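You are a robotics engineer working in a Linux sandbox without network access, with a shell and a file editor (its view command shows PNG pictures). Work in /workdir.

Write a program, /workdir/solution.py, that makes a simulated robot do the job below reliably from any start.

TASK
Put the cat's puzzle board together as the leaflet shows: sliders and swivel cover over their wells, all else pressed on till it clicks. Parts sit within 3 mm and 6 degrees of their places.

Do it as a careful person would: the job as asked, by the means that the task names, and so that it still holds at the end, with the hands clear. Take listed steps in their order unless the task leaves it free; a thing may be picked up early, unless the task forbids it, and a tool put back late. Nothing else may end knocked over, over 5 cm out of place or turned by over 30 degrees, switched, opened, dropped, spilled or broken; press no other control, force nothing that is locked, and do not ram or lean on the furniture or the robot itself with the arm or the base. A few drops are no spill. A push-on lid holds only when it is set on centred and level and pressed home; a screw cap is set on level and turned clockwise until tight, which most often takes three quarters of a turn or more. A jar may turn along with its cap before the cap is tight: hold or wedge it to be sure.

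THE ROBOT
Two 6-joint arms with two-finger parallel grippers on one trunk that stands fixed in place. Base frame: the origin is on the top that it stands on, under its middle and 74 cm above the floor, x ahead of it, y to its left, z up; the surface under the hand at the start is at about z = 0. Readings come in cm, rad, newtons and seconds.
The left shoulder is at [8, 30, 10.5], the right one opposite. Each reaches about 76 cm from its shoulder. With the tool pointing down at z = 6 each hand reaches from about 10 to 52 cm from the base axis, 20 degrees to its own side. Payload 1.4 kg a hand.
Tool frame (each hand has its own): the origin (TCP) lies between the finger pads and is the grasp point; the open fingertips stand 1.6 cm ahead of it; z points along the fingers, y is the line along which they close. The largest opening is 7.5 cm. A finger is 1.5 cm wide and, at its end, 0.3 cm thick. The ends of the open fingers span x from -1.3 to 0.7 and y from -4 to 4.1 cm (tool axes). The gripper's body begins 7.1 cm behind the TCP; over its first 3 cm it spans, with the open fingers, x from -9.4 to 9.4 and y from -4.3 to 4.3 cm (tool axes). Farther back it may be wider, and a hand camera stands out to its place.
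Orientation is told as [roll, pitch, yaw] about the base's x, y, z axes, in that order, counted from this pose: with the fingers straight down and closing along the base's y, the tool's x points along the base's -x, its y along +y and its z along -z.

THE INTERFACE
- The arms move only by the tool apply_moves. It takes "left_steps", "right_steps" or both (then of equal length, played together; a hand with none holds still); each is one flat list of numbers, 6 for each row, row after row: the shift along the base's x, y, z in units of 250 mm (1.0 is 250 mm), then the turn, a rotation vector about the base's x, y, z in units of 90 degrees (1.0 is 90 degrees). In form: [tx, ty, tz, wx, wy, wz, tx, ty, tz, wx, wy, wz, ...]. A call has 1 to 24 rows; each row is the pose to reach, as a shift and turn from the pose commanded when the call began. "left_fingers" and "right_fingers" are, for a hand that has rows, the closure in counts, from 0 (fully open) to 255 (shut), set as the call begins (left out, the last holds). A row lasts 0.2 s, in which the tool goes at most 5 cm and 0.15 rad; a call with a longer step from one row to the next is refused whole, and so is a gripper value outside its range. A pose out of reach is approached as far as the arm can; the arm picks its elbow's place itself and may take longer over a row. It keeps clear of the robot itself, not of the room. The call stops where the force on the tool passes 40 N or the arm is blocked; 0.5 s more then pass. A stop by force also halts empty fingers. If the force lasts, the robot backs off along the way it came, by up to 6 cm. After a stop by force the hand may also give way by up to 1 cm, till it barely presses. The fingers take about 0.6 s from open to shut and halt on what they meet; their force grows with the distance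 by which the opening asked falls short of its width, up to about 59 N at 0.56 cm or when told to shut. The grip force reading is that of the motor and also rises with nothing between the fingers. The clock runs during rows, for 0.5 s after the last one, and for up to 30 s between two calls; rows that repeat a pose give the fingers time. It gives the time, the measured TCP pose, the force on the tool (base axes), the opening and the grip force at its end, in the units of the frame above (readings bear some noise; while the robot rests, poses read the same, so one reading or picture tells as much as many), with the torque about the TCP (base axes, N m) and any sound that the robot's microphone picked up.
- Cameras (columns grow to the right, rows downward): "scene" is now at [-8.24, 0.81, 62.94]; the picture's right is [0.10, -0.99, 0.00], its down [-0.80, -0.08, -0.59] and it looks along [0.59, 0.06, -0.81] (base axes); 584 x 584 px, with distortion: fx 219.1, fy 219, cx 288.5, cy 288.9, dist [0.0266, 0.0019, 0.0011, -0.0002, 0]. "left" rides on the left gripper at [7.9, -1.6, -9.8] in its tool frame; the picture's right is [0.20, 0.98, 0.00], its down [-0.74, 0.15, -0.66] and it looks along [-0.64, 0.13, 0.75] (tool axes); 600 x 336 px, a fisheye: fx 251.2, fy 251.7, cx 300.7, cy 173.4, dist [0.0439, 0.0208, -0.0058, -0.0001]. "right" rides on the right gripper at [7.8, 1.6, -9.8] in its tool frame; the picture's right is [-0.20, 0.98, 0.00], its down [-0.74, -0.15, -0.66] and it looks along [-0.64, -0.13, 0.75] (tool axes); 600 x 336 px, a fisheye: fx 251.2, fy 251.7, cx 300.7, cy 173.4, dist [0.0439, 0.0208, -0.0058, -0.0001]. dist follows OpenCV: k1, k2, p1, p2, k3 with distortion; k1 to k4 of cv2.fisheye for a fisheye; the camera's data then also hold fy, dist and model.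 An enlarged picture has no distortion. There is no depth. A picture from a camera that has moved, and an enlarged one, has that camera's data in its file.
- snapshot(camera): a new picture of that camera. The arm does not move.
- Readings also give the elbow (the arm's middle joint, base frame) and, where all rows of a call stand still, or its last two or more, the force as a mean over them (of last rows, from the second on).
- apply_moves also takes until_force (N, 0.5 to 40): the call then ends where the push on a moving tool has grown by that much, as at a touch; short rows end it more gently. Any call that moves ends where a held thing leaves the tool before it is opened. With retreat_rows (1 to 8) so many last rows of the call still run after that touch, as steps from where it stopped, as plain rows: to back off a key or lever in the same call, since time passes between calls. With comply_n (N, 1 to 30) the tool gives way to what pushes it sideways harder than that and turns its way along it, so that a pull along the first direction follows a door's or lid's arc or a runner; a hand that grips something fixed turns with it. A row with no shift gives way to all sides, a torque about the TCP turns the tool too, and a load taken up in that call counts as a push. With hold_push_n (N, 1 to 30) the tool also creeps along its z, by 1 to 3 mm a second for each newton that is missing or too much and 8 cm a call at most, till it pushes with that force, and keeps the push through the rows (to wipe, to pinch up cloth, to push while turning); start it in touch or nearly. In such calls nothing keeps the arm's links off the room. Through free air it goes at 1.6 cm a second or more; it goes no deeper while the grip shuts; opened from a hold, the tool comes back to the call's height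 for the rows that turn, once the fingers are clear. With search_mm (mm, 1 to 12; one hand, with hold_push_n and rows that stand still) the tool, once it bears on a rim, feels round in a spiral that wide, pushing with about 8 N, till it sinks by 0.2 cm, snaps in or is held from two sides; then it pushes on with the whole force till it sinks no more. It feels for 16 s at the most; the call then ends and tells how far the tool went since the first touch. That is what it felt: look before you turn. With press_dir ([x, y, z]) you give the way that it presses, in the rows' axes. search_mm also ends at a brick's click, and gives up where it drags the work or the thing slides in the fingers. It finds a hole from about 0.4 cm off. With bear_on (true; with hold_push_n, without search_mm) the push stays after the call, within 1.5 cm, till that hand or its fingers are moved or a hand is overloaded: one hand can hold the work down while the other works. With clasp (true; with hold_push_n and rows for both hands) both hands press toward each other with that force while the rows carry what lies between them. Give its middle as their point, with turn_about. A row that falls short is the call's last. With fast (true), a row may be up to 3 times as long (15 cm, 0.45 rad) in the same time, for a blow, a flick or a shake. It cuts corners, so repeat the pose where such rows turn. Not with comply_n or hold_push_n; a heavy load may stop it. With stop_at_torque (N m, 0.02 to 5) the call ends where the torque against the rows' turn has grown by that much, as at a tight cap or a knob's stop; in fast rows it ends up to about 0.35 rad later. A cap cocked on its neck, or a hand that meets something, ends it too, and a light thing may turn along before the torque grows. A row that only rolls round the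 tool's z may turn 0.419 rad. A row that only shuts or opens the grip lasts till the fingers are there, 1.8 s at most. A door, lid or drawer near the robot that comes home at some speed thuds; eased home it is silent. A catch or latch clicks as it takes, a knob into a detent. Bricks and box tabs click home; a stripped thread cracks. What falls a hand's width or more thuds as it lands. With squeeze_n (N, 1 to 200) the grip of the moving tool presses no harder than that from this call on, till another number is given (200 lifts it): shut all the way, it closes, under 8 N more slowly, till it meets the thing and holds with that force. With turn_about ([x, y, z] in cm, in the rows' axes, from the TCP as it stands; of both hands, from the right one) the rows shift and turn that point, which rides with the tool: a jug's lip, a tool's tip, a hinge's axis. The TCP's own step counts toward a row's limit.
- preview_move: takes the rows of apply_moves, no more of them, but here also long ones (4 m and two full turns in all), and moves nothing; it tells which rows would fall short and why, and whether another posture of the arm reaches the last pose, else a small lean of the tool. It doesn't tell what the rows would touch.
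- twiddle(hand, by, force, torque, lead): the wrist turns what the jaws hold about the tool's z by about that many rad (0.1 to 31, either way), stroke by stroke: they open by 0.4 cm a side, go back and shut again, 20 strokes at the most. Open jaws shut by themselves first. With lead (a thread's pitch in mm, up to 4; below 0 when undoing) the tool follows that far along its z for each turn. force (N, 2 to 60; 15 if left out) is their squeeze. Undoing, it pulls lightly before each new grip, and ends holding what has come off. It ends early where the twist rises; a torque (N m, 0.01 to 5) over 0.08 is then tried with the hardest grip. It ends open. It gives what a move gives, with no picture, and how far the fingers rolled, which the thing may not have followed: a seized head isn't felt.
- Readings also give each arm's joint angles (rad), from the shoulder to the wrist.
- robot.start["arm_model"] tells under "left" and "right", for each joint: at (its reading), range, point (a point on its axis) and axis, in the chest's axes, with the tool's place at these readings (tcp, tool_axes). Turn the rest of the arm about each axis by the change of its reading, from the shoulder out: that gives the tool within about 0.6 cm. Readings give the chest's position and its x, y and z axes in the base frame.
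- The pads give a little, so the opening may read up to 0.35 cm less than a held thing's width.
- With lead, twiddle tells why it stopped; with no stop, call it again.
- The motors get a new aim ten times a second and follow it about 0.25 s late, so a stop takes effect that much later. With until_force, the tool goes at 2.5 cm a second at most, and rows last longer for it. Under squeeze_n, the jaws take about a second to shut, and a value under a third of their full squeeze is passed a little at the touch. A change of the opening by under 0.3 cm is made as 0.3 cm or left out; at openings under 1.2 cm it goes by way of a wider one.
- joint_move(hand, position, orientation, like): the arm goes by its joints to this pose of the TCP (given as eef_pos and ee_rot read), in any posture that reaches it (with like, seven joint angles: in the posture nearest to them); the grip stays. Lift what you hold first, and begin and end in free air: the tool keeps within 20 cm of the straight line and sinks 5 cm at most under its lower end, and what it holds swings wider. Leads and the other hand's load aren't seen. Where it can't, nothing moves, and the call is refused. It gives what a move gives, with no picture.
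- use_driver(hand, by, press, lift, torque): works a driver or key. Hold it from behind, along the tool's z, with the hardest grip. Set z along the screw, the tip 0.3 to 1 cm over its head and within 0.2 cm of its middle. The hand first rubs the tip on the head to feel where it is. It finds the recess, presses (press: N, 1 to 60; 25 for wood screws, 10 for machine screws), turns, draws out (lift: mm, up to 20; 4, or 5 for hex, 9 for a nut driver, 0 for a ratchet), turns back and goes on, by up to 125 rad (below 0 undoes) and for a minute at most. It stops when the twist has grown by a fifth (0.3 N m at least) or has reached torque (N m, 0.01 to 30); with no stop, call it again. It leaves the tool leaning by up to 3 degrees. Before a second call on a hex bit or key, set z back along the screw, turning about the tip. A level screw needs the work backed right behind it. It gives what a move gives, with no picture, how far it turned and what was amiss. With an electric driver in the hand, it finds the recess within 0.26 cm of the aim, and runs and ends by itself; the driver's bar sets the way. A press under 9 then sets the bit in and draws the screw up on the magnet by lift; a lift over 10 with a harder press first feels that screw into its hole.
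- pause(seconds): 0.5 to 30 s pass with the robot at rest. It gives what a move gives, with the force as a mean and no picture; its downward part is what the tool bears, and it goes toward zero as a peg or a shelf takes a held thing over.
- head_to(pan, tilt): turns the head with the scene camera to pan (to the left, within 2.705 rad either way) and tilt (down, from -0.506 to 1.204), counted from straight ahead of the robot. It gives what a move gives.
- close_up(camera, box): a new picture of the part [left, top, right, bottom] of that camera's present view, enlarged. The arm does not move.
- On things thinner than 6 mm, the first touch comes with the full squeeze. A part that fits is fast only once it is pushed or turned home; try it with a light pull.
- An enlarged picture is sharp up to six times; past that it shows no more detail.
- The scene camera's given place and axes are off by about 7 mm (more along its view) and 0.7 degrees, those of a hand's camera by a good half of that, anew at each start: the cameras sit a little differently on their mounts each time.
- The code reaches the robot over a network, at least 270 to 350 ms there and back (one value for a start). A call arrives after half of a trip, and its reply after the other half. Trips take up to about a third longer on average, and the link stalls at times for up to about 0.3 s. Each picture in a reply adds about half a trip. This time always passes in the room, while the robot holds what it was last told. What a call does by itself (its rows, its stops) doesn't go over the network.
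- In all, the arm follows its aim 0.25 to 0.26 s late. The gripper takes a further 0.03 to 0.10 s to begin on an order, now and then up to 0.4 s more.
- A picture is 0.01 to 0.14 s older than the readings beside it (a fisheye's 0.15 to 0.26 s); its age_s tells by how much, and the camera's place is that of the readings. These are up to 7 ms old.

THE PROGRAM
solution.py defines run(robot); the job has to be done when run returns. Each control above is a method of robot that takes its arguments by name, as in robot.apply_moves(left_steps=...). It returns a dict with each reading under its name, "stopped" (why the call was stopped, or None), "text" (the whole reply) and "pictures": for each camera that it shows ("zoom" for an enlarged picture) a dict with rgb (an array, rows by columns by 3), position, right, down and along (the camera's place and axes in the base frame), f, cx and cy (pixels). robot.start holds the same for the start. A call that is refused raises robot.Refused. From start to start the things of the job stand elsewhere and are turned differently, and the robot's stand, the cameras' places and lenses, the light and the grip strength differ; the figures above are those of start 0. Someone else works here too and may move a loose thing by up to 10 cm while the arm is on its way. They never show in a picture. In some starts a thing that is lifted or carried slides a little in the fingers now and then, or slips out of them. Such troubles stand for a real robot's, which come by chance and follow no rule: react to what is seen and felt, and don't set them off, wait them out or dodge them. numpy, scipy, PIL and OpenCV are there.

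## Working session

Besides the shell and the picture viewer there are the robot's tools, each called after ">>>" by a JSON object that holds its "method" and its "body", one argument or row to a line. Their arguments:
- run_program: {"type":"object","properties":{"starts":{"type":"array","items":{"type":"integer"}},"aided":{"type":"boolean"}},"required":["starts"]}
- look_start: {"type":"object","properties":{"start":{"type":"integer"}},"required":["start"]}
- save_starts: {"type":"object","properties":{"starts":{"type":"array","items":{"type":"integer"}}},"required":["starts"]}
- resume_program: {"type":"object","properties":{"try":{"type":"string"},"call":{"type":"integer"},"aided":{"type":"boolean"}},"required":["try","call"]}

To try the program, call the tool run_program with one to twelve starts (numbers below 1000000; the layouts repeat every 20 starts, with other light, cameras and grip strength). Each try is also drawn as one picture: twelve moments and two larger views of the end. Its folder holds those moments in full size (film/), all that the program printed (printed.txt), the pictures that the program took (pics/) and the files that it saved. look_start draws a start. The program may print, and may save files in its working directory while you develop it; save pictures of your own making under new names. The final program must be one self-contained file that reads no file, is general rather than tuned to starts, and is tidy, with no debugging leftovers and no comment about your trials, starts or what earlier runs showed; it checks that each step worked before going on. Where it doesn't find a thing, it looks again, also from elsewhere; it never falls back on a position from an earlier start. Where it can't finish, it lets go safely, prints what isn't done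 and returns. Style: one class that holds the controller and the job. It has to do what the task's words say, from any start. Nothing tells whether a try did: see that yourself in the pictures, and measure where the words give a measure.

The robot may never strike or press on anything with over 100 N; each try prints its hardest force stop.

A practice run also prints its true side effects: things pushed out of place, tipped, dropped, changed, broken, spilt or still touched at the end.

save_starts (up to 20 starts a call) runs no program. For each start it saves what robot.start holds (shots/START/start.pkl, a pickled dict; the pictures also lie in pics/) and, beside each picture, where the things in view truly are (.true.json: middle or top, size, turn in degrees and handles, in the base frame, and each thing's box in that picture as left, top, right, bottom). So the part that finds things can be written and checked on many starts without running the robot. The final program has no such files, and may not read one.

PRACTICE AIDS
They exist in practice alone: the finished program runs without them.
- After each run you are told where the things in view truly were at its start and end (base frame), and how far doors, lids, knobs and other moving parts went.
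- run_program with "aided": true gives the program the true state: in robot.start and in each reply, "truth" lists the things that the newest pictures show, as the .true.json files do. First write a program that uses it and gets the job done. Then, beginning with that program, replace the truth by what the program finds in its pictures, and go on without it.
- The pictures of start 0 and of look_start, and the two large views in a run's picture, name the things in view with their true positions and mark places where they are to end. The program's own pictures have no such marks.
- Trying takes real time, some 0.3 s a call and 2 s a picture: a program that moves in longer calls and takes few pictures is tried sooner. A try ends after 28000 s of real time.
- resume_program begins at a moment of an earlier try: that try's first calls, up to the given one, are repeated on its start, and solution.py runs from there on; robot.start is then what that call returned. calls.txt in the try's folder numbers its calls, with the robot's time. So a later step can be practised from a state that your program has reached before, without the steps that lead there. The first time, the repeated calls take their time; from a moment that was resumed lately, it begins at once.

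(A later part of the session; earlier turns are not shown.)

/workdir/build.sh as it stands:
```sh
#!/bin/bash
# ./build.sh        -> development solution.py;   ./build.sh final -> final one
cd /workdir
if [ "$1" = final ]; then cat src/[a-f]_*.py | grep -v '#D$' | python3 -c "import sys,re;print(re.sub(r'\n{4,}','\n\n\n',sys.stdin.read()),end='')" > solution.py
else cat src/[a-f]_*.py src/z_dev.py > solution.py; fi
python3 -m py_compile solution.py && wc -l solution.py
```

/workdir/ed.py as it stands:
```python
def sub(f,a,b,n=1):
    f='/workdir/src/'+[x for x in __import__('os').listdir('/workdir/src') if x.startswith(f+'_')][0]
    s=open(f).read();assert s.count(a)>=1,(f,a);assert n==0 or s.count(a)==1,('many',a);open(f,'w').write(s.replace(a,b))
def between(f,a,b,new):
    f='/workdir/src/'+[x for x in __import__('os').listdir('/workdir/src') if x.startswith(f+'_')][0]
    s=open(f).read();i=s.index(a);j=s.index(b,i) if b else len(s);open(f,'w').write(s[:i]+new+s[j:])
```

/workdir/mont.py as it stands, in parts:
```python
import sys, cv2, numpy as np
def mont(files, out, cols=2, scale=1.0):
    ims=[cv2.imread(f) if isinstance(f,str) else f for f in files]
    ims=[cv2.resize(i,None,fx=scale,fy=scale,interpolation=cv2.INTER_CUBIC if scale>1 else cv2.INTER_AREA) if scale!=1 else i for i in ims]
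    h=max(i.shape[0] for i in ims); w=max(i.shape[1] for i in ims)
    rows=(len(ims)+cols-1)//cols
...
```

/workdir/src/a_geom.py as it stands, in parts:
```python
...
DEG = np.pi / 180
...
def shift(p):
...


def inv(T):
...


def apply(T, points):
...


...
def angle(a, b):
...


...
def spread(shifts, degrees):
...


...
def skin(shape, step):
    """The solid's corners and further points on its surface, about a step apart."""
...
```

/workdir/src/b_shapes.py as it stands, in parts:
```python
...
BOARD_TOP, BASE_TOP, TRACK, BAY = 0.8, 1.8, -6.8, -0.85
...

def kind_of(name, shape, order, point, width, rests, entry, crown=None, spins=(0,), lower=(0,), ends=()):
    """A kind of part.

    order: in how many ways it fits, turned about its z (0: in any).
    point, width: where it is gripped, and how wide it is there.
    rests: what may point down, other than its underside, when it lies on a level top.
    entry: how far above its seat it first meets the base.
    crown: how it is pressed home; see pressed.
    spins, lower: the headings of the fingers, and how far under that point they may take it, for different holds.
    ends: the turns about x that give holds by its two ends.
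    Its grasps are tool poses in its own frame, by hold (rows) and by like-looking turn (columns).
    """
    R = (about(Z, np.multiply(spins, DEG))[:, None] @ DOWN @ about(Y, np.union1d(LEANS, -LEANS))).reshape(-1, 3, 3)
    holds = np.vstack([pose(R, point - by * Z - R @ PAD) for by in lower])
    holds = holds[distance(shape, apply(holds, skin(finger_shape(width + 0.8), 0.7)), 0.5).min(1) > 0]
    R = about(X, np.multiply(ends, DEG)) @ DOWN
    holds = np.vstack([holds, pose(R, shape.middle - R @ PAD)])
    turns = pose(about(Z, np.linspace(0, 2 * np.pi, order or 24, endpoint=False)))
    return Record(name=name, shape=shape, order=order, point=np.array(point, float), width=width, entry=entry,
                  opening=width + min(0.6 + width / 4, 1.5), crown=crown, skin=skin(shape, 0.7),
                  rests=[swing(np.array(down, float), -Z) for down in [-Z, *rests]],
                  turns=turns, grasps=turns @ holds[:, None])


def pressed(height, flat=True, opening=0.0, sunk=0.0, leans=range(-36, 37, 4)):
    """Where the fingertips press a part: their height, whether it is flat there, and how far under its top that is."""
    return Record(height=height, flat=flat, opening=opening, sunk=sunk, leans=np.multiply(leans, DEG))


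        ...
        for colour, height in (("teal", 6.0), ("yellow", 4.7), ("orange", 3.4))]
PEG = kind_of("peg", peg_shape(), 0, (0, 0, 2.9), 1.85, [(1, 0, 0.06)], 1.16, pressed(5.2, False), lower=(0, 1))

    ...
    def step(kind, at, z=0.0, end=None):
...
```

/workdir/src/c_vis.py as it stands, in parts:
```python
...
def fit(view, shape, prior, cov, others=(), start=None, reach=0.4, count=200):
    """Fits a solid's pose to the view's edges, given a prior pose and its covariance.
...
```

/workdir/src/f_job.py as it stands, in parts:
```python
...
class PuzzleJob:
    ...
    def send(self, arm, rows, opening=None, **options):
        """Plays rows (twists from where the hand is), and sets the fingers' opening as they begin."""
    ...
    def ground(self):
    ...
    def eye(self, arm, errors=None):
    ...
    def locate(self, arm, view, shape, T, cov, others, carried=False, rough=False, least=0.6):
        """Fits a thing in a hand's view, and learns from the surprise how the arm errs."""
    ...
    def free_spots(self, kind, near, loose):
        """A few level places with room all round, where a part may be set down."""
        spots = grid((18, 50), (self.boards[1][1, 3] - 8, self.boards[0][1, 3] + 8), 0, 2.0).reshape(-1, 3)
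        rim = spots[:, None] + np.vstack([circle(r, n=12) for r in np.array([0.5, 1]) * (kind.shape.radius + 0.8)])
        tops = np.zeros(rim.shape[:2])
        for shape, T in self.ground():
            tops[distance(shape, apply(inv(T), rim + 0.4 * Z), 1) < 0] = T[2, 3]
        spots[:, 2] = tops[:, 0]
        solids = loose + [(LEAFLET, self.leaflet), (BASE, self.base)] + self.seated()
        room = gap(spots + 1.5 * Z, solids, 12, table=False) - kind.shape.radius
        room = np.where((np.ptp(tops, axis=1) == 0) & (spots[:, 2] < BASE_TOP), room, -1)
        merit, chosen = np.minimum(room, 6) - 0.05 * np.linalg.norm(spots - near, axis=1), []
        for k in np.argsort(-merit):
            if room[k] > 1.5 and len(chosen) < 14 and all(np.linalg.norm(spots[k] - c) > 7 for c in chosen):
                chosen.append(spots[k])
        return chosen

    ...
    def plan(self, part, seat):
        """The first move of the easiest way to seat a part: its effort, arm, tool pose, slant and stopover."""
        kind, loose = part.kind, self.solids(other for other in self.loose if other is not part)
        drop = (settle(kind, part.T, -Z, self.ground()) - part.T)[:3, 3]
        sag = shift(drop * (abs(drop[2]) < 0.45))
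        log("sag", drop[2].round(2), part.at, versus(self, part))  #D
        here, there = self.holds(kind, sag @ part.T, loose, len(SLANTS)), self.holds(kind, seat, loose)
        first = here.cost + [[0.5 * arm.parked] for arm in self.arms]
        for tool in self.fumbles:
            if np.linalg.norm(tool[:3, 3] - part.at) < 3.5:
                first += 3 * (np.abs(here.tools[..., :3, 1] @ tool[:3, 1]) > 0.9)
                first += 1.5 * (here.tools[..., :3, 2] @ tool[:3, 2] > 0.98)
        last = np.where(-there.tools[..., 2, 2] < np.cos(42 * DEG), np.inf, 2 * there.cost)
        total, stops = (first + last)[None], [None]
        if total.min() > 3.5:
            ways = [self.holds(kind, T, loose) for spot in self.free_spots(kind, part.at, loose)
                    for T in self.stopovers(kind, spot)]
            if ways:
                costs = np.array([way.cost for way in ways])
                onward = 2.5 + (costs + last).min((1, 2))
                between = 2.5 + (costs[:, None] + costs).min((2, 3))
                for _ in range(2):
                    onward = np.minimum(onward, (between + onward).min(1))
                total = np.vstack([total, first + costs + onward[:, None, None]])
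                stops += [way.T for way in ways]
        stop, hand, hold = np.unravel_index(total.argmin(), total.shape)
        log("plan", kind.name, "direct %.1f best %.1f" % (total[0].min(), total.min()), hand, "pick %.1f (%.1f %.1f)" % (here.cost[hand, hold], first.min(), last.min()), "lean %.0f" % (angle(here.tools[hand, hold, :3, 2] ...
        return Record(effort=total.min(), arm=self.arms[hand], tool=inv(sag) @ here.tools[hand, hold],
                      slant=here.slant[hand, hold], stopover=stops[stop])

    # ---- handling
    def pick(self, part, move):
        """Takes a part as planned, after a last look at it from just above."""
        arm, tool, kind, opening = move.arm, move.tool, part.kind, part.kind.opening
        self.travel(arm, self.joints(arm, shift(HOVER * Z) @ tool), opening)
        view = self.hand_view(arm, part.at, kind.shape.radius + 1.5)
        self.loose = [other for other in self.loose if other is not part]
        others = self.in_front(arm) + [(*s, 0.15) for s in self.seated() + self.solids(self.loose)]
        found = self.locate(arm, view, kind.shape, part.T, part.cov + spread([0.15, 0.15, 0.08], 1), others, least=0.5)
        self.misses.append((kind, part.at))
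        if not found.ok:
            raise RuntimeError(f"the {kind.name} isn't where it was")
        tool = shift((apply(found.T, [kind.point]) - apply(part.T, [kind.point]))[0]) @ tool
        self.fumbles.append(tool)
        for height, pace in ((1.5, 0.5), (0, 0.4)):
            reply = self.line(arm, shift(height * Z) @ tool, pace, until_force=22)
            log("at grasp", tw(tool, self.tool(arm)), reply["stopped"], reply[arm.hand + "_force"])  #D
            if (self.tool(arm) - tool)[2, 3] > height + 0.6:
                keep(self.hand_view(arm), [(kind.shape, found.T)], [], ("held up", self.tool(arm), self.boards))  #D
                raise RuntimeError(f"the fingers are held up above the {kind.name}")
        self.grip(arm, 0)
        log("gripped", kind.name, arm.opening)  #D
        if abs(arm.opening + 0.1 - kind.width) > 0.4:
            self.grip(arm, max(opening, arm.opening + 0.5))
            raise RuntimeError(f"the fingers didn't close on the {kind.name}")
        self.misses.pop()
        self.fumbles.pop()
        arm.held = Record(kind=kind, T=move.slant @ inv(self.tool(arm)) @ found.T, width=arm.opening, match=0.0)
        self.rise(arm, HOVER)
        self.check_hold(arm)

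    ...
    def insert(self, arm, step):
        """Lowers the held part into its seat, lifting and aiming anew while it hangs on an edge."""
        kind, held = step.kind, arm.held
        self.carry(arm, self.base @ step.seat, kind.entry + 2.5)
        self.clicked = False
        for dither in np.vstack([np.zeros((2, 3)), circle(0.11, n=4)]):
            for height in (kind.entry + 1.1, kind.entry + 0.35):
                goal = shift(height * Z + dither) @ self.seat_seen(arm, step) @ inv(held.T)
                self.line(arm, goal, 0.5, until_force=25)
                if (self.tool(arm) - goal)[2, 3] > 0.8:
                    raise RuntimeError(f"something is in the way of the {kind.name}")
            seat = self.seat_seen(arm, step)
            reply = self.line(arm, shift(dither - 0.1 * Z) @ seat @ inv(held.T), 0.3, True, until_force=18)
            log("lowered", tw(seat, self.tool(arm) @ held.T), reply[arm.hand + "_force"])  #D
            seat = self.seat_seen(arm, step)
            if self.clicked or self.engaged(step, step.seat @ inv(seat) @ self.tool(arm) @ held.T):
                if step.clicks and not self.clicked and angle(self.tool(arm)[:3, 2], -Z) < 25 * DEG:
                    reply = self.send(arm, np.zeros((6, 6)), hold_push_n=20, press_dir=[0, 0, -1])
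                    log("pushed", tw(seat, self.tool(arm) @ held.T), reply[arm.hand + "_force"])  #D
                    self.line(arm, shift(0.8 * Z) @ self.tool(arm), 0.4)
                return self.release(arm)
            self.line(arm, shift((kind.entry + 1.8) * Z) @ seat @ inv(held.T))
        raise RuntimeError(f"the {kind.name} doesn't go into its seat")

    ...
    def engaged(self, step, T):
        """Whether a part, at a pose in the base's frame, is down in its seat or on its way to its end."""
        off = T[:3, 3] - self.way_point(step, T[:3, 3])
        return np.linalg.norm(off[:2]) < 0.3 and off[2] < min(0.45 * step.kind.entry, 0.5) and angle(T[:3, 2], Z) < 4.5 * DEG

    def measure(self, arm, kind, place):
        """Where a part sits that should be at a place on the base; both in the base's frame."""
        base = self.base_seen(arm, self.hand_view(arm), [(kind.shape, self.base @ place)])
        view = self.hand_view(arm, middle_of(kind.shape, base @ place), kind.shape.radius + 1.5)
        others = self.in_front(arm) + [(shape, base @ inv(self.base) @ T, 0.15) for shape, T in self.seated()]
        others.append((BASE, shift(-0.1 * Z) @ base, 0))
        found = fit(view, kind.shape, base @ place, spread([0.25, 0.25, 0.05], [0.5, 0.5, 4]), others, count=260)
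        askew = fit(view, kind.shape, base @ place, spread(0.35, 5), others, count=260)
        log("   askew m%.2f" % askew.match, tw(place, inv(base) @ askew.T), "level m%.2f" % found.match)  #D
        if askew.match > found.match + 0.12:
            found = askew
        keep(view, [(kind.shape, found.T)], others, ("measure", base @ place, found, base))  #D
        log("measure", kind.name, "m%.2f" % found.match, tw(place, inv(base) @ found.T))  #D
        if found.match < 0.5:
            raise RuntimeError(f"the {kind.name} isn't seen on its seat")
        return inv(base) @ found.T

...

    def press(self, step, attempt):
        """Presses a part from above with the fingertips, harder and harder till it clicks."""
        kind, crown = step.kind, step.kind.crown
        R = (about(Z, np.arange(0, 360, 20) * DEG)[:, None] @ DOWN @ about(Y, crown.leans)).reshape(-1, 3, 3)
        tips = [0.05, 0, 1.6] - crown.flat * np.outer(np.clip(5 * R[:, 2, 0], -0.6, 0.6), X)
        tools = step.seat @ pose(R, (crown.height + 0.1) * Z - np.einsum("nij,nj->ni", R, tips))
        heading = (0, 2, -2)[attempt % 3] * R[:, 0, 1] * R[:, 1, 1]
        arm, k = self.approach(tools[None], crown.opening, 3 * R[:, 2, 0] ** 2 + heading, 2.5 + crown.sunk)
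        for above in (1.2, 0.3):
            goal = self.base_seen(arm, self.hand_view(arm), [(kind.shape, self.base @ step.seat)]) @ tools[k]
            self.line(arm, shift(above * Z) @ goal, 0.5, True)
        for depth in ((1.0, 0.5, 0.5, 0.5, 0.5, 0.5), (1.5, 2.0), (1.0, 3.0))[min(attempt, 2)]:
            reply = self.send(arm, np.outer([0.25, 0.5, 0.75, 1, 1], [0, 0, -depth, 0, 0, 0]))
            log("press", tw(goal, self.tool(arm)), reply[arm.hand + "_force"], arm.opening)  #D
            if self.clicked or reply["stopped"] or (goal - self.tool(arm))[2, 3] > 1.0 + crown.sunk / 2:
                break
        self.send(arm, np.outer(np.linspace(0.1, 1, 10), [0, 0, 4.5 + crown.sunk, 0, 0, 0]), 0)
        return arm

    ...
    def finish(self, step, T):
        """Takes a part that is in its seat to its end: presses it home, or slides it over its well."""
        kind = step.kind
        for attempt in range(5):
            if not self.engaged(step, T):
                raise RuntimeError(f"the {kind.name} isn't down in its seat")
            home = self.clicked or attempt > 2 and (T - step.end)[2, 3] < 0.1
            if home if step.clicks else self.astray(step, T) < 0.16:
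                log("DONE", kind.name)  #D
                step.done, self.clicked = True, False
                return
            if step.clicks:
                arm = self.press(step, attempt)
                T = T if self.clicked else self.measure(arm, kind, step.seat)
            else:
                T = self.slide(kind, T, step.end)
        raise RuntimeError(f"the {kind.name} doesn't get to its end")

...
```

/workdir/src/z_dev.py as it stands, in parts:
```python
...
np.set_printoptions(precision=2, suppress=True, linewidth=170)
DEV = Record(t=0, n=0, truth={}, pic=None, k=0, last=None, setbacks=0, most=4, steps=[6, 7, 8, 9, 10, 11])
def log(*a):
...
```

```bash
cd /workdir; ./lg 015_start3 144 202 | cut -c1-160; cat rv.py tr.py | head -70
```

```text
 peg [44.9 30.3 1.8] tilt 93 m0.98 sh0.88 sc0.88 ld0.28 [1.08] err [-0.5 0.1 0.1] true tilt 95 
 peg [45. 24.5 1.9] tilt 94 m0.99 sh1.00 sc0.87 ld0.33 [1.07, 0.99, 1.13] err [-0.6 0.2 0.2] true tilt 94
[144|300] sag -0.22 [44.99 24.45 1.94] err [-0.6 0.2 0.2] true tilt 94
[144|300] plan peg direct inf best 9.5 0 pick 0.7 (0.7 0.1) lean 16 (array([19., -5., 1.]), (-0.1))
[146|309] locate left purple match 0.79 share 1.00 surprise [0.1 0.1 1. ] mm [-1.2 -0. 0. ] deg
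[147|312] at grasp [0.1 -0.3 16.4] mm [-0. -0.1 -0.2] deg None [-0.1, 0.1, 1.5]
[148|314] at grasp [-0.5 0.5 -0.3] mm [-0.1 -0. 0.3] deg None [0.7, -0.1, 0.9]
[149|315] gripped peg 1.9
[151|317] locate left purple match 0.70 share 0.80 surprise [-0.9 0.7 -1.2] mm [0.4 0. -1.2] deg
[154|327] hold m0.76 [-0.1 -0. 0.1] mm [-0. -0.1 -0.1] deg
[156|332] set down [0.1 0.2 -0.2] mm [0. 0. 0.1] deg None [-2.9, 5.4, 6.8]
 peg [18.2 -6.9 1.5] tilt 90 m0.94 sh1.00 sc0.92 ld0.40 [1.15] err [-0.3 0.2 0.5] true tilt 94
 peg [18.2 -7. 1.4] tilt 93 m0.94 sh1.00 sc0.88 ld0.38 [1.09, 1.06] err [-0.2 0.1 0.4] true tilt 94
[165|358] sag -0.55 [18.23 -7.02 1.45] err [-0.2 0.1 0.4] true tilt 94
[165|358] plan peg direct 4.9 best 4.9 1 pick 3.0 (0.1 0.1) lean 65 None
[167|365] locate right purple match 0.87 share 1.00 surprise [-0.3 -1.4 2.5] mm [1.4 -1. 0. ] deg
[168|368] at grasp [0.6 1.2 16. ] mm [0.4 -0. -0. ] deg None [-1.1, 1.4, 1.6]
[169|370] at grasp [-0.9 0.9 3.3] mm [0.9 0.1 0.6] deg None [-2.2, -5.2, 5.6]
[170|371] gripped peg 0.0
[171|372] SETBACK the fingers didn't close on the peg
[176|383] base match 0.99 [0.1 0. 0. ] mm [-0. 0. -0.] deg
[178|383] scan
 peg [44.9 30.3 1.8] tilt 94 m0.72 sh1.00 sc0.81 ld0.26 [0.77, 1.09] err [-0.5 0.1 0.1] true tilt 95 
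 peg [28.1 21.7 1.4] tilt 94 m0.86 sh1.00 sc0.83 ld0.32 [1.0, 0.97, 1.01] err [-0.5 -0.3 -0.4] true tilt 94
[178|383] scan
 peg [28. 21.8 1.7] tilt 94 m0.96 sh1.00 sc0.85 ld0.33 [1.05, 0.99, 1.07] err [-0.6 -0.2 -0.1] true tilt 94
 peg [27.9 21.9 1.9] tilt 95 m0.87 sh1.00 sc0.84 ld0.39 [1.03, 1.06, 0.96] err [-0.7 -0.1 0.1] true tilt 94
[182|399] sag -0.13 [27.91 21.93 1.87] err [-0.7 -0.1 0.1] true tilt 94
[182|399] plan peg direct inf best 5.8 0 pick 2.0 (0.6 0.1) lean 48 (array([22., 21., 0.]), (1.0))
[185|410] locate left purple match 0.94 share 1.00 surprise [0.4 3. -1.4] mm [-0.5 -0.6 0.1] deg
[186|413] at grasp [-1.3 0.2 15. ] mm [-0.2 0.3 0.1] deg None [-0.1, -2.7, 0.9]
[187|415] at grasp [0.6 -0.5 0.4] mm [0.1 0.1 0.2] deg None [-0.5, 0.5, 0.9]
[188|416] gripped peg 1.8
[190|418] locate left purple match 0.88 share 0.70 surprise [0.1 0.1 -0.8] mm [-0.2 0.5 0.4] deg
[193|426] hold m0.93 [0.1 -0.1 -0. ] mm [0.1 0.1 0.1] deg
[195|431] set down [-0.8 3.8 2.7] mm [1.1 0.4 -0.5] deg None [0.7, -1.3, 4.4]
 peg [21.7 21.2 2.6] tilt 1 m0.94 sh1.00 sc0.85 ld0.85 [1.04] err [-0.6 -0.1 0. ] true tilt 0
 peg [21.8 21.3 2.6] tilt 0 m0.93 sh1.00 sc0.78 ld0.78 [0.95, 0.96] err [-0.6 -0.1 0. ] true tilt 0
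[201|445] sag -0.06 [21.76 21.31 2.62] err [-0.6 -0.1 0. ] true tilt 0
[201|445] plan peg direct 0.2 best 0.2 0 pick 0.1 (0.0 0.1) lean 10 None
# viewer / replay helpers for run folders
import sys,glob,pickle,time
for f in sorted(glob.glob('/workdir/src/[a-f]_*.py')):exec(open(f).read())
from mont import mont
np.set_printoptions(precision=2,suppress=True,linewidth=170)
KINDS=[SLIDER,BLOCK,COVER,CAP,TUNNEL,PEG]+POTS;KN={k.name:k for k in KINDS}
def tw(A,B):
    t=twist_to(A,B);return "%s mm %s deg"%((t[:3]*10).round(1),(t[3:]/DEG).round(1))
def stream(f):
    f=open(f,'rb');C=[]
    try:
        while 1:C.append(pickle.load(f))
    except EOFError:return C
def shape_of(c,r):
    if c=='white':return BASE
    if c=='dark':return None
    return min((k.shape for k in KINDS if k.shape.colour==c),key=lambda s:abs(s.radius-r))
def views(run):
    V=stream(f'/workdir/runs/{run}/views.pkl')
    for v in V:v['run']=run
    return V
_P={}
def picfile(run,n):
    if run not in _P:
        ns=[int(l.split()[0]) for l in open(f'/workdir/runs/{run}/calls.txt') if 'snapshot' in l or 'close_up' in l]
        fs=sorted((f for f in glob.glob(f'/workdir/runs/{run}/pics/*.png') if '/000_' not in f),key=lambda f:int(f.split('/')[-1].split('_')[0]))
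        _P[run]=dict(zip(ns,fs))
    return _P[run][n]
def load(k):
    rgb=cv2.imread(picfile(k['run'],int(k['pic'].split('_')[0])))[...,::-1]
    v=Record(**k['view']);v.image=cv2.GaussianBlur(np.float32(rgb*k['mean']/rgb.mean((0,1))),(0,0),.7)
    return v,[((KN[s].shape if s in KN else globals()[s]) if isinstance(s,str) else solid(s),T,m) for s,T,m in k['others']]
def overlay(v,items,others=(),n=120,r=14):
    im=np.ascontiguousarray(np.clip(v.image,0,255).astype(np.uint8)[...,::-1])
    for sh,T in items:
        e=trace(v,sh,T,others,n)
        for p,k in zip(e.uv,e.kind):cv2.circle(im,(int(p[0]*16),int(p[1]*16)),r,[(255,0,255),(0,0,255),(255,128,0),(0,255,0),(255,0,0),(0,255,255),(255,255,0)][k],-1,cv2.LINE_AA,4)
    return im
def show(k):
    v,o=load(k);im=overlay(v,[(shape_of(c,r),T) for c,r,T in k['items'] if c!='dark'],o,r=24)
    cv2.putText(im,k['run'][-2:]+' '+k['pic'],(5,25),0,.8,(0,0,255),2);return im
def marks(v,f,txt=''):
    im=np.ascontiguousarray(np.clip(255*(np.clip(v.image,0,255)/255)**.7,0,255).astype(np.uint8)[...,::-1])
    for p,fi,g,s in zip(*getattr(f,'dbg',[[]]*4)):
        if fi or g>.5:cv2.circle(im,(int(p[0]*16),int(p[1]*16)),26,((0,255,0) if fi else (255,255,0)) if g>.5 else (0,0,255) if s>.15 else (255,0,255),-1,cv2.LINE_AA,4)
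    cv2.putText(im,txt+' m%.2f'%f.match,(5,25),0,.8,(0,0,255),2);return im
if __name__=='__main__':
    ims=[]
    for a in sys.argv[3:]:
        run,ns=a.split(':');V=views(run)
        for n in ns.split(','):
            K=[k for k in V if k['n']==int(n)]
            ims.append(show(K[-1]) if K else cv2.imread(picfile(run,int(n))))
    mont(ims,'v/a.png',int(sys.argv[1]),float(sys.argv[2]))
import sys,pickle
def stream(f):
    f=open(f,'rb');C=[]
    try:
        while 1:C.append(pickle.load(f))
    except EOFError:return C
if __name__=='__main__':
    C=stream(f'/workdir/runs/{sys.argv[1]}/calls.pkl')
    for n in sys.argv[3:]:
        for t in C[int(n)-1][2].get('truth') or []:
            if any(k in t['name'] for k in sys.argv[2].split(',')): print(n,{k:v for k,v in t.items() if k not in('box','size','handles')})
```

```bash
cd /workdir; cat src/e_find.py
```

```text
# ---------------------------------------------------------------- searching a picture

CELL, CORNER, CELLS = 0.125, np.array([2.0, -68.0]), (1088, 544)


def grid(xs, ys, z, step):
    x, y = np.meshgrid(np.arange(*xs, step), np.arange(*ys, step), indexing="ij")
    return np.stack([x, y, np.full(x.shape, z)], -1)


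def overhead(view, others, z):
    """The view thrown on a level plane (rows run along x), and where that plane is in sight."""
    plane = grid(*np.c_[CORNER, CORNER + np.multiply(CELLS[::-1], CELL)], z, 4 * CELL) + [1.5 * CELL, 1.5 * CELL, 0]
    clear = in_sight(view, plane.reshape(-1, 3), others).reshape(plane.shape[:2])
    rgb = cv2.remap(view.image, cv2.resize(np.float32(pixels(view, plane)), CELLS), None, cv2.INTER_LINEAR)
    return Record(view=view, z=z, rgb=rgb, clear=cv2.resize(np.float32(clear), CELLS) > 0.9)


def sweep(top, colour, corners, xs, ys, yaws):
    """The level pose, within these bounds, at which the lines through the corners best bound a colour.

    The corners go round the thing anticlockwise. Gives the pose and a score of up to 1.
    """
    half = int(np.abs(corners).max() * 1.3 / CELL)
    first = np.int32((np.array([xs[0], ys[0]]) - CORNER) / CELL) - half
    size = np.int32(np.ptp([xs, ys], axis=1) / CELL) + 2 * half + 1
    like = cv2.GaussianBlur(window(likeness(top.rgb, colour), first, size), (0, 0), 1)
    clear = cv2.erode(window(top.clear, first, size), np.ones((7, 7)))
    best = (None, -np.inf)
    for R in about(Z, yaws):
        score, ends = 0, np.array(corners) @ R[:2, :2].T / CELL
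        for a, b in zip(ends, ends[1:]):
            out = np.int32(np.round(2.4 * unit(b - a)[::-1] * [1, -1]))
            step = np.tanh(3 * (np.roll(like, out, (0, 1)) - np.roll(like, -out, (0, 1)))) * clear
            line = cv2.line(np.zeros((2 * half + 1,) * 2, np.float32), *(np.int32(p[::-1] + half) for p in (a, b)), 1)
            score = score + cv2.matchTemplate(step, line, cv2.TM_CCORR)
        value = score.max() / np.linalg.norm(np.diff(ends, axis=0), axis=1).sum()
        if value > best[1]:
            cell = np.unravel_index(score.argmax(), score.shape)
            best = pose(R, [*(CORNER + (first + half + cell) * CELL), top.z]), value
    return best


def outline(half_x, half_y):
    return oblong(-half_x, half_x, -half_y, half_y, 0)[[0, 1, 2, 3, 0], :2]


def patches(view, others):
    """An overhead view at the parts' height, with a mask for each of their colours."""
    top = overhead(view, others, 1.5)
    top.clear[:, :40] = top.clear[:, -40:] = top.clear[-32:] = False
    top.lit = top.rgb.max(2) > 0.35 * np.median(top.rgb[top.clear])
    top.masks = {colour: np.zeros(top.clear.shape, bool) for colour in COLOURS}
    for colour, mask in top.masks.items():
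        mask[top.clear] = chance(top.rgb[top.clear], colour) > 0.4
    return top


def dark_spots(top):
    """A mask of the small spots that are much darker than what lies round them."""
    dark = cv2.GaussianBlur(np.where(top.clear, likeness(top.rgb, "black"), 1), (0, 0), 1)
    dark = cv2.morphologyEx(dark, cv2.MORPH_OPEN, np.ones((7, 7)))
    spots = cv2.morphologyEx(dark, cv2.MORPH_TOPHAT, np.ones((25, 25))) * cv2.erode(np.uint8(top.clear), np.ones((5, 5)))
    return spots > np.maximum(0.4 * cv2.dilate(spots, np.ones((21, 21))), 0.16)


def silhouette(top, shape, T):
    """The solid's shadow on the overhead plane, as a mask and the cell of its first corner."""
    eye = top.view.T[:3, 3]
    rays = apply(T, shape.points) - eye
    cells = ((eye + rays * (top.z - eye[2]) / np.minimum(rays[:, 2:], -1))[:, :2] - CORNER) / CELL
    first = np.floor(cells.min(0)).astype(int) - 5
    mask = np.zeros(np.ceil(cells.max(0)).astype(int) + 6 - first, np.uint8)
    for span in shape.pieces:
        cv2.fillConvexPoly(mask, cv2.convexHull(np.int32(4 * (cells[span] - first)[:, ::-1])), 1, shift=2)
    return mask, first


def window(image, first, size):
    """A part of an image, with zeros where it passes the border."""
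    return cv2.warpAffine(np.float32(image), np.float32([[1, 0, -first[1]], [0, 1, -first[0]]]),
                          (int(size[1]), int(size[0])), flags=cv2.INTER_NEAREST)


def stamp(top, shape, T):
    """Takes the solid's shadow out of further searches."""
    mask, first = silhouette(top, shape, T)
    top.clear &= window(cv2.dilate(mask, np.ones((5, 5))), -first, top.clear.shape) == 0


def take_patch(top, colour):
    """The most likely unexplained patch of a colour: its middle, its width and its mask; or None."""
    mask = cv2.morphologyEx(np.uint8(top.masks[colour] & top.clear), cv2.MORPH_OPEN, np.ones((5, 5)))
    _, labels, stats, middles = cv2.connectedComponentsWithStats(mask)
    area, width = stats[:, cv2.CC_STAT_AREA] * CELL ** 2, stats[:, 2:4].max(1) * CELL
    for k in np.argsort(np.abs(np.log(area / 5)) + np.log(width ** 2 / area) if colour == "black" else -area):
        if k and 1.2 < area[k] < 200:
            return CORNER + middles[k, ::-1] * CELL, width[k], labels == k


def evidence(top, colour, place, reach):
    """Round a place: where a colour shows, where lit ground shows, and the cell of the first corner."""
    first = np.int32((place - CORNER - reach) / CELL)
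    masks = top.masks[colour], top.lit & ~np.any(list(top.masks.values()), 0)
    return *(window(mask & top.clear, first, [2 * reach / CELL] * 2) for mask in masks), first


def shadow_match(top, seen, shape, T):
    """How well a solid's shadow matches the evidence at each level shift, and the first of these shifts in cells."""
    own, bare, first = seen
    mask, corner = silhouette(top, shape, T)
    if max(mask.shape) >= len(own):
        return np.zeros((1, 1)), np.zeros(2)
    band = np.float32(cv2.dilate(mask, np.ones((7, 7))) - mask)
    return (cv2.matchTemplate(own - bare, np.float32(mask), cv2.TM_CCORR)
            - 0.7 * cv2.matchTemplate(own, band, cv2.TM_CCORR)) / mask.sum(), first - corner


def guesses(top, seen, kind, place):
    """Poses of a part near a place whose shadows match the evidence nearly best, the best first."""
    found = []
    for R in kind.rests:
        level = abs(R[2, 2]) > 0.99
        span = (360 / kind.order if kind.order else 1) if level else 360
        for turned in about(Z, np.arange(0, span, 15) * DEG) @ R:
            T = pose(turned, np.r_[place, top.z] - turned @ kind.shape.middle)
            score, first = shadow_match(top, seen, kind.shape, T)
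            cell = first + np.unravel_index(score.argmax(), score.shape)
            found.append((score.max() + 0.05 * level, shift(np.r_[cell * CELL, 0]) @ T))
    least = max(0.3, max(score for score, _ in found) - 0.2)
    return [T for score, T in sorted(found, key=lambda f: -f[0]) if score > least]


def apart(kind, A, B):
    """The angle between two poses of a part, leaving out turns that make no difference to it."""
    if not kind.order:
        return angle(A[:3, 2], B[:3, 2])
    return np.linalg.norm(twist_to(A, B @ kind.turns)[:, 3:], axis=1).min()


def nearest_twin(kind, T, like):
    """Of the poses in which a part looks and fits as it does at T, the one turned most like another."""
    if not kind.order:
        return pose(swing(like[:3, 2], T[:3, 2]) @ like[:3, :3], T[:3, 3])
    twins = T @ kind.turns
    return twins[np.linalg.norm(twist_to(like, twins)[:, 3:], axis=1).argmin()]


def middle_of(shape, T):
    return apply(T, [shape.middle])[0]


def gap(points, solids, limit=3.0, table=True):
    """The points' distances from the solids (shape, pose) and from the table, up to a limit."""
    far = np.minimum(points[..., 2], limit) if table else np.full(points.shape[:-1], float(limit))
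    for shape, T in solids:
        near = np.linalg.norm(points - middle_of(shape, T), axis=-1) < shape.radius + limit
        far[near] = np.minimum(far[near], distance(shape, apply(inv(T), points[near]), limit))
    return far


def settle(kind, T, way, ground):
    """T, slid along a downward direction to where the part first rests on the ground."""
    points = apply(T, kind.skin)
    slides = np.outer(np.arange(3.0, -0.05, -0.08) - points[:, 2].min(), way / way[2])
    sunk = gap(points + slides[:, None], ground, 0.1).min(1) < 0.02
    return shift(slides[sunk.argmax()]) @ T


def distinct(kind, ranked, most):
    """The first few of these poses that are turned differently."""
    kept = []
    for T in ranked:
        if len(kept) < most and all(apart(kind, T, other) > 25 * DEG for other in kept):
            kept.append(T)
    return kept


def triangulate(kind, T, sights):
    """A part's pose from several sights (view, what hides it there), starting from its pose in the first.

    Each camera's place is unsure by its view's slack. The result is the fit in the first sight, with the
    joint pose, and with a score for how well all the sights agree with that pose.
    """
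    prior, shape = spread([0.5, 0.5, 0.25], 5), kind.shape
    info, pull, fits = np.linalg.inv(prior), np.zeros(6), []
    for view, others in sights:
        start = align(view, shape, T, others, 0.64)[1] if fits else T
        fits.append(fit(view, shape, T, prior, others, start, 0.25, 130))
        if fits[-1].match > 0.6 or len(fits) == 1:
            sure = np.linalg.inv(fits[-1].cov)
            own = sure - np.linalg.inv(prior)
            fade = np.linalg.inv(np.eye(6) + own @ spread(view.slack, 1))
            info, pull = info + fade @ own, pull + fade @ sure @ twist_to(T, fits[-1].T)
    part, cov = fits[0], np.linalg.inv(info)
    part.T, part.cov, part.kind, part.sights = moved(T, cov @ pull), cov, kind, sights
    part.at = middle_of(shape, part.T)
    agreed = [align(view, shape, part.T, others, 0.16 + 0.8 * view.slack)[0] + 0.5 * found.match
              for (view, others), found in zip(sights, fits)]
    part.score = np.average(agreed, weights=[(f.share + 0.01) * np.sqrt(view.f[0] / view.T[2, 3])
                                             for (view, _), f in zip(sights, fits)]) / 1.5
    part.checks = [round(float(c), 2) for c in agreed]  #D
    return part


def recognise(top, kind, place, size, others, ground, known):
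    """The best fit of a part to the patch of its colour at a place, or None.

    A known part at that place gives a further guess, and its earlier sights help to judge the guesses.
    The fit's lead tells how far it beats those that are turned differently.
    """
    view, shape, eye = top.view, kind.shape, top.view.T[:3, 3]
    seen = evidence(top, shape.colour, place, size / 2 + 2.5 * shape.radius + 1)
    ray = unit(np.r_[place, top.z] - eye)
    known = [old for old in known if old.kind is kind and np.linalg.norm(np.cross(old.at - eye, ray)) < size / 2 + 1]

    def resting(T):
        return settle(kind, T, middle_of(shape, T) - eye, ground)

    starts, fits = distinct(kind, guesses(top, seen, kind, place), 6), []
    if shape.colour == "black" and starts:
        # A dark patch tells too little of how the part is turned, so every turn is tried on the edges.
        at = middle_of(shape, resting(starts[0]))
        turns = [R @ about(Y, tilt * DEG) for tilt, step in ((0, 360), (180, 360), (90, 6), (45, 15), (135, 15))
                 for R in about(Z, np.arange(0, 360, step) * DEG)]
        ranked = sorted((align(view, shape, pose(R, at - R @ shape.middle), others, 0.64) for R in turns), key=lambda f: -f[0])
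        starts = distinct(kind, [T for _, T in ranked], 6)
    else:
        for reach in (0.8, 0.5):
            starts = [fit(view, shape, resting(T), spread([0.5, 0.5, 0.3], 12), others, None, reach, 130).T for T in starts]
    for T in map(resting, starts + [align(view, shape, old.T, others, 0.64)[1] for old in known]):
        earlier = [sight for old in known if np.linalg.norm(old.at - middle_of(shape, T)) < 1.8 for sight in old.sights]
        part = triangulate(kind, T, [(view, list(others))] + earlier[:2])
        score, first = shadow_match(top, seen, shape, part.T)
        up = part.T[2, :3]
        tilts = [angle(up, R[2]) if kind.order == 1 else abs(angle(up, Z) - angle(R[2], Z)) for R in kind.rests]
        part.shadow = window(cv2.dilate(np.float32(score), np.ones((5, 5))), -first, (1, 1))[0, 0]
        part.score += 0.2 * part.shadow - 0.06 * min(tilts) + 0.02 * (np.argmin(tilts) == 0)
        fits.append(part)
    best = max((part for part in fits if part.match > 0.4), key=lambda part: part.score, default=None)
    if best:
        best.lead = best.score - max((part.score for part in fits if np.linalg.norm(part.at - best.at) < 2
                                      and apart(kind, part.T, best.T) > 20 * DEG), default=0)
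        best.all = [(p.T, p.score, p.checks, p.shadow) for p in fits]  #D
    return best


def find_parts(view, kinds, others, ground, known):
    """The parts of these kinds that the view shows, each as a fit with its kind and a score."""
    top, base, parts = patches(view, others), ground[0][1], []
    others = others + [(BASE, shift(-0.1 * Z) @ base, 0)]
    view.grain = grain(view)
    for at in WELLS:
        stamp(top, WELL, base @ shift([*at, 0]))
    for colour in COLOURS + ["black"]:
        rivals = [kind for kind in kinds if kind.shape.colour == colour]
        if rivals and colour == "black":
            top.masks = {colour: dark_spots(top)}
        for _ in range(7 if rivals else 0):
            patch = take_patch(top, colour)
            if patch is None:
                break
            fits = [recognise(top, kind, *patch[:2], others, ground, known) for kind in rivals]
            best = max((part for part in fits if part and part.score > 0.55), key=lambda part: part.score, default=None)
            if best:
                parts.append(best)
                stamp(top, best.kind.shape, best.T)
                others.append((best.kind.shape, best.T, 0.15))
            else:
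                top.masks[colour] &= ~patch[2]
    return parts
```

```bash
cd /workdir; python3 rv.py 3 0.7 015_start3:163,165,167; python3 tr.py 015_start3 peg 165 167 169 170 171 | cut -c1-200
```

```text
165 {'name': 'purple peg', 'centre': [18.2, -6.7, 1.0], 'yaw': -36.0, 'tilt': 94, 'foot_top_z': [-0.7, 2.6]}
165 {'name': 'purple peg', 'centre': [28.3, 22.4, 1.8], 'yaw': 167.0, 'tilt': 94, 'foot_top_z': [0.3, 3.2]}
165 {'name': 'purple peg', 'centre': [45.1, 30.6, 1.7], 'yaw': 166.0, 'tilt': 95, 'foot_top_z': [0.2, 3.2]}
167 {'name': 'purple peg', 'centre': [18.2, -6.7, 1.0], 'yaw': -36.0, 'tilt': 94, 'foot_top_z': [-0.7, 2.6]}
167 {'name': 'purple peg', 'centre': [28.3, 22.4, 1.8], 'yaw': 167.0, 'tilt': 94, 'foot_top_z': [0.3, 3.2]}
167 {'name': 'purple peg', 'centre': [45.1, 30.6, 1.7], 'yaw': 166.0, 'tilt': 95, 'foot_top_z': [0.2, 3.2]}
169 {'name': 'purple peg', 'centre': [8.6, -5.4, 1.0], 'yaw': 25.0, 'tilt': 94, 'foot_top_z': [-0.6, 2.5]}
169 {'name': 'purple peg', 'centre': [28.3, 22.4, 1.8], 'yaw': 167.0, 'tilt': 94, 'foot_top_z': [0.3, 3.2]}
169 {'name': 'purple peg', 'centre': [45.1, 30.6, 1.7], 'yaw': 166.0, 'tilt': 95, 'foot_top_z': [0.2, 3.2]}
170 {'name': 'purple peg', 'centre': [8.6, -5.4, 1.0], 'yaw': 25.0, 'tilt': 94, 'foot_top_z': [-0.6, 2.5]}
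170 {'name': 'purple peg', 'centre': [28.3, 22.4, 1.8], 'yaw': 167.0, 'tilt': 94, 'foot_top_z': [0.3, 3.2]}
170 {'name': 'purple peg', 'centre': [45.1, 30.6, 1.7], 'yaw': 166.0, 'tilt': 95, 'foot_top_z': [0.2, 3.2]}
171 {'name': 'purple peg', 'centre': [8.6, -5.4, 1.0], 'yaw': 25.0, 'tilt': 94, 'foot_top_z': [-0.6, 2.5]}
171 {'name': 'purple peg', 'centre': [28.3, 22.4, 1.8], 'yaw': 167.0, 'tilt': 94, 'foot_top_z': [0.3, 3.2]}
171 {'name': 'purple peg', 'centre': [45.1, 30.6, 1.7], 'yaw': 166.0, 'tilt': 95, 'foot_top_z': [0.2, 3.2]}
```

View /workdir/v/a.png

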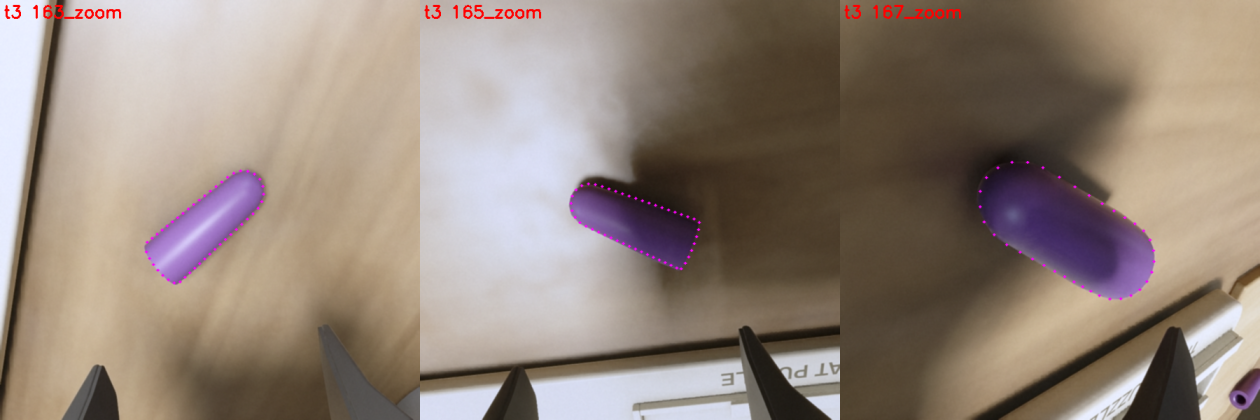

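```bash
cd /workdir; cat > /tmp/e.py <<'EOF'
from ed import *
sub('b','''def pressed(height, flat=True, opening=0.0, sunk=0.0, leans=range(-36, 37, 4)):
    """Where the fingertips press a part: their height, whether it is flat there, and how far under its top that is."""
    return Record(height=height, flat=flat, opening=opening, sunk=sunk, leans=np.multiply(leans, DEG))
''','''def pressed(height, flat=True, opening=0.0, sunk=0.0, leans=range(-36, 37, 4)):
    """Where the fingertips press a part: their height, whether it is flat there, and how far under its top that is."""
    return Record(height=height, flat=flat, opening=opening, sunk=sunk, leans=np.multiply(leans, DEG))
''')
sub('b','spins=(0,), lower=(0,), ends=()):','spins=(0,), lower=(0,), ends=(), proud=0.0):')
sub('b','''    ends: the turns about x that give holds by its two ends.
''','''    ends: the turns about x that give holds by its two ends.
    proud: how far above its seat a tight fit may stop it before it is pressed.
''')
sub('b','crown=crown, skin=skin(shape, 0.7),','crown=crown, proud=proud, skin=skin(shape, 0.7),')
sub('b','''1.16, pressed(5.2, False), lower=(0, 1))''','''1.16, pressed(5.05, False, 0.9),
              lower=(0, 1), proud=0.6)''')
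sub('f','''        return np.linalg.norm(off[:2]) < 0.3 and off[2] < min(0.45 * step.kind.entry, 0.5) and angle(T[:3, 2], Z) < 4.5 * DEG
''','''        highest = max(min(0.45 * step.kind.entry, 0.5), step.kind.proud + 0.22)
        return np.linalg.norm(off[:2]) < 0.3 and off[2] < highest and angle(T[:3, 2], Z) < 4.5 * DEG
''')
sub('f','''                if step.clicks and not self.clicked and angle(self.tool(arm)[:3, 2], -Z) < 25 * DEG:
                    reply = self.send(arm, np.zeros((6, 6)), hold_push_n=20, press_dir=[0, 0, -1])
''','''                if step.clicks and not self.clicked and (kind is PEG or angle(self.tool(arm)[:3, 2], -Z) < 25 * DEG):
                    reply = self.send(arm, np.zeros((6, 6)), hold_push_n=27 if kind is PEG else 20, press_dir=[0, 0, -1])
''')
sub('f','''        found = fit(view, kind.shape, base @ place, spread([0.25, 0.25, 0.05], [0.5, 0.5, 4]), others, count=260)
''','''        play = [0.08, 0.08, kind.proud / 2] if kind.proud else [0.25, 0.25, 0.05]
        found = fit(view, kind.shape, base @ shift(kind.proud / 2 * Z) @ place, spread(play, [0.5, 0.5, 4]), others, count=260)
''')
sub('f','''    def press(self, step, attempt):
        """Presses a part from above with the fingertips, harder and harder till it clicks."""
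        kind, crown = step.kind, step.kind.crown
''','''    def press(self, step, T, attempt):
        """Presses a part, now at T, from above with the fingertips, harder and harder till it clicks."""
        kind, crown = step.kind, step.kind.crown
        proud = np.clip((T - step.seat)[2, 3], 0.1, 0.1 + kind.proud)
''')
sub('f','(crown.height + 0.1) * Z - np.einsum','(crown.height + proud) * Z - np.einsum')
sub('f','''(goal - self.tool(arm))[2, 3] > 1.0 + crown.sunk / 2:''','''(goal - self.tool(arm))[2, 3] > 0.9 + proud + crown.sunk / 2:''')
sub('f','arm = self.press(step, attempt)','arm = self.press(step, T, attempt)')
# spots
sub('f','''        room = np.where((np.ptp(tops, axis=1) == 0) & (spots[:, 2] < BASE_TOP), room, -1)
''','''        level = (np.ptp(tops, axis=1) == 0) & (spots[:, 2] < BASE_TOP)
        room = np.where(level & (np.linalg.norm(spots, axis=1) > 25), room, -1)
''')
# the other hand
sub('f','sag = shift(drop * (abs(drop[2]) < 0.45))','sag = shift(drop * (abs(drop[2]) < 0.6))')
sub('f','''        return Record(effort=total.min(), arm=self.arms[hand], tool=inv(sag) @ here.tools[hand, hold],
                      slant=here.slant[hand, hold], stopover=stops[stop])
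''','''        # The hand that has just looked errs alike in seeing and in reaching; the other one goes by the ground.
        seen = np.eye(4) if self.arms[hand].parked else inv(sag)
        return Record(effort=total.min(), arm=self.arms[hand], place=seen @ sag @ part.T,
                      tool=seen @ here.tools[hand, hold], slant=here.slant[hand, hold], stopover=stops[stop])
''')
sub('f','found = self.locate(arm, view, kind.shape, part.T, part.cov + spread([0.15, 0.15, 0.08], 1), others, least=0.5)',
 'cov = part.cov + spread([0.15, 0.15, 0.08], 1)\n        found = self.locate(arm, view, kind.shape, move.place, cov, others, least=0.5)')
sub('f','apply(part.T, [kind.point]))[0]) @ tool','apply(move.place, [kind.point]))[0]) @ tool')
sub('z','most=4, steps=[6, 7, 8, 9, 10, 11]','most=9, steps=range(12)')
EOF
python3 /tmp/e.py 2>&1 || PYTHONPATH=/workdir python3 /tmp/e.py; ./build.sh
```

```text
1825 solution.py
```

```bash
cd /workdir; grep -c "proud" solution.py; grep -n "move.place\|steps=range" solution.py | cut -c1-140
```

```text
10
1442:        found = self.locate(arm, view, kind.shape, move.place, cov, others, least=0.5)
1446:        tool = shift((apply(found.T, [kind.point]) - apply(move.place, [kind.point]))[0]) @ tool
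1788:DEV = Record(t=0, n=0, truth={}, pic=None, k=0, last=None, setbacks=0, most=9, steps=range(12))
```

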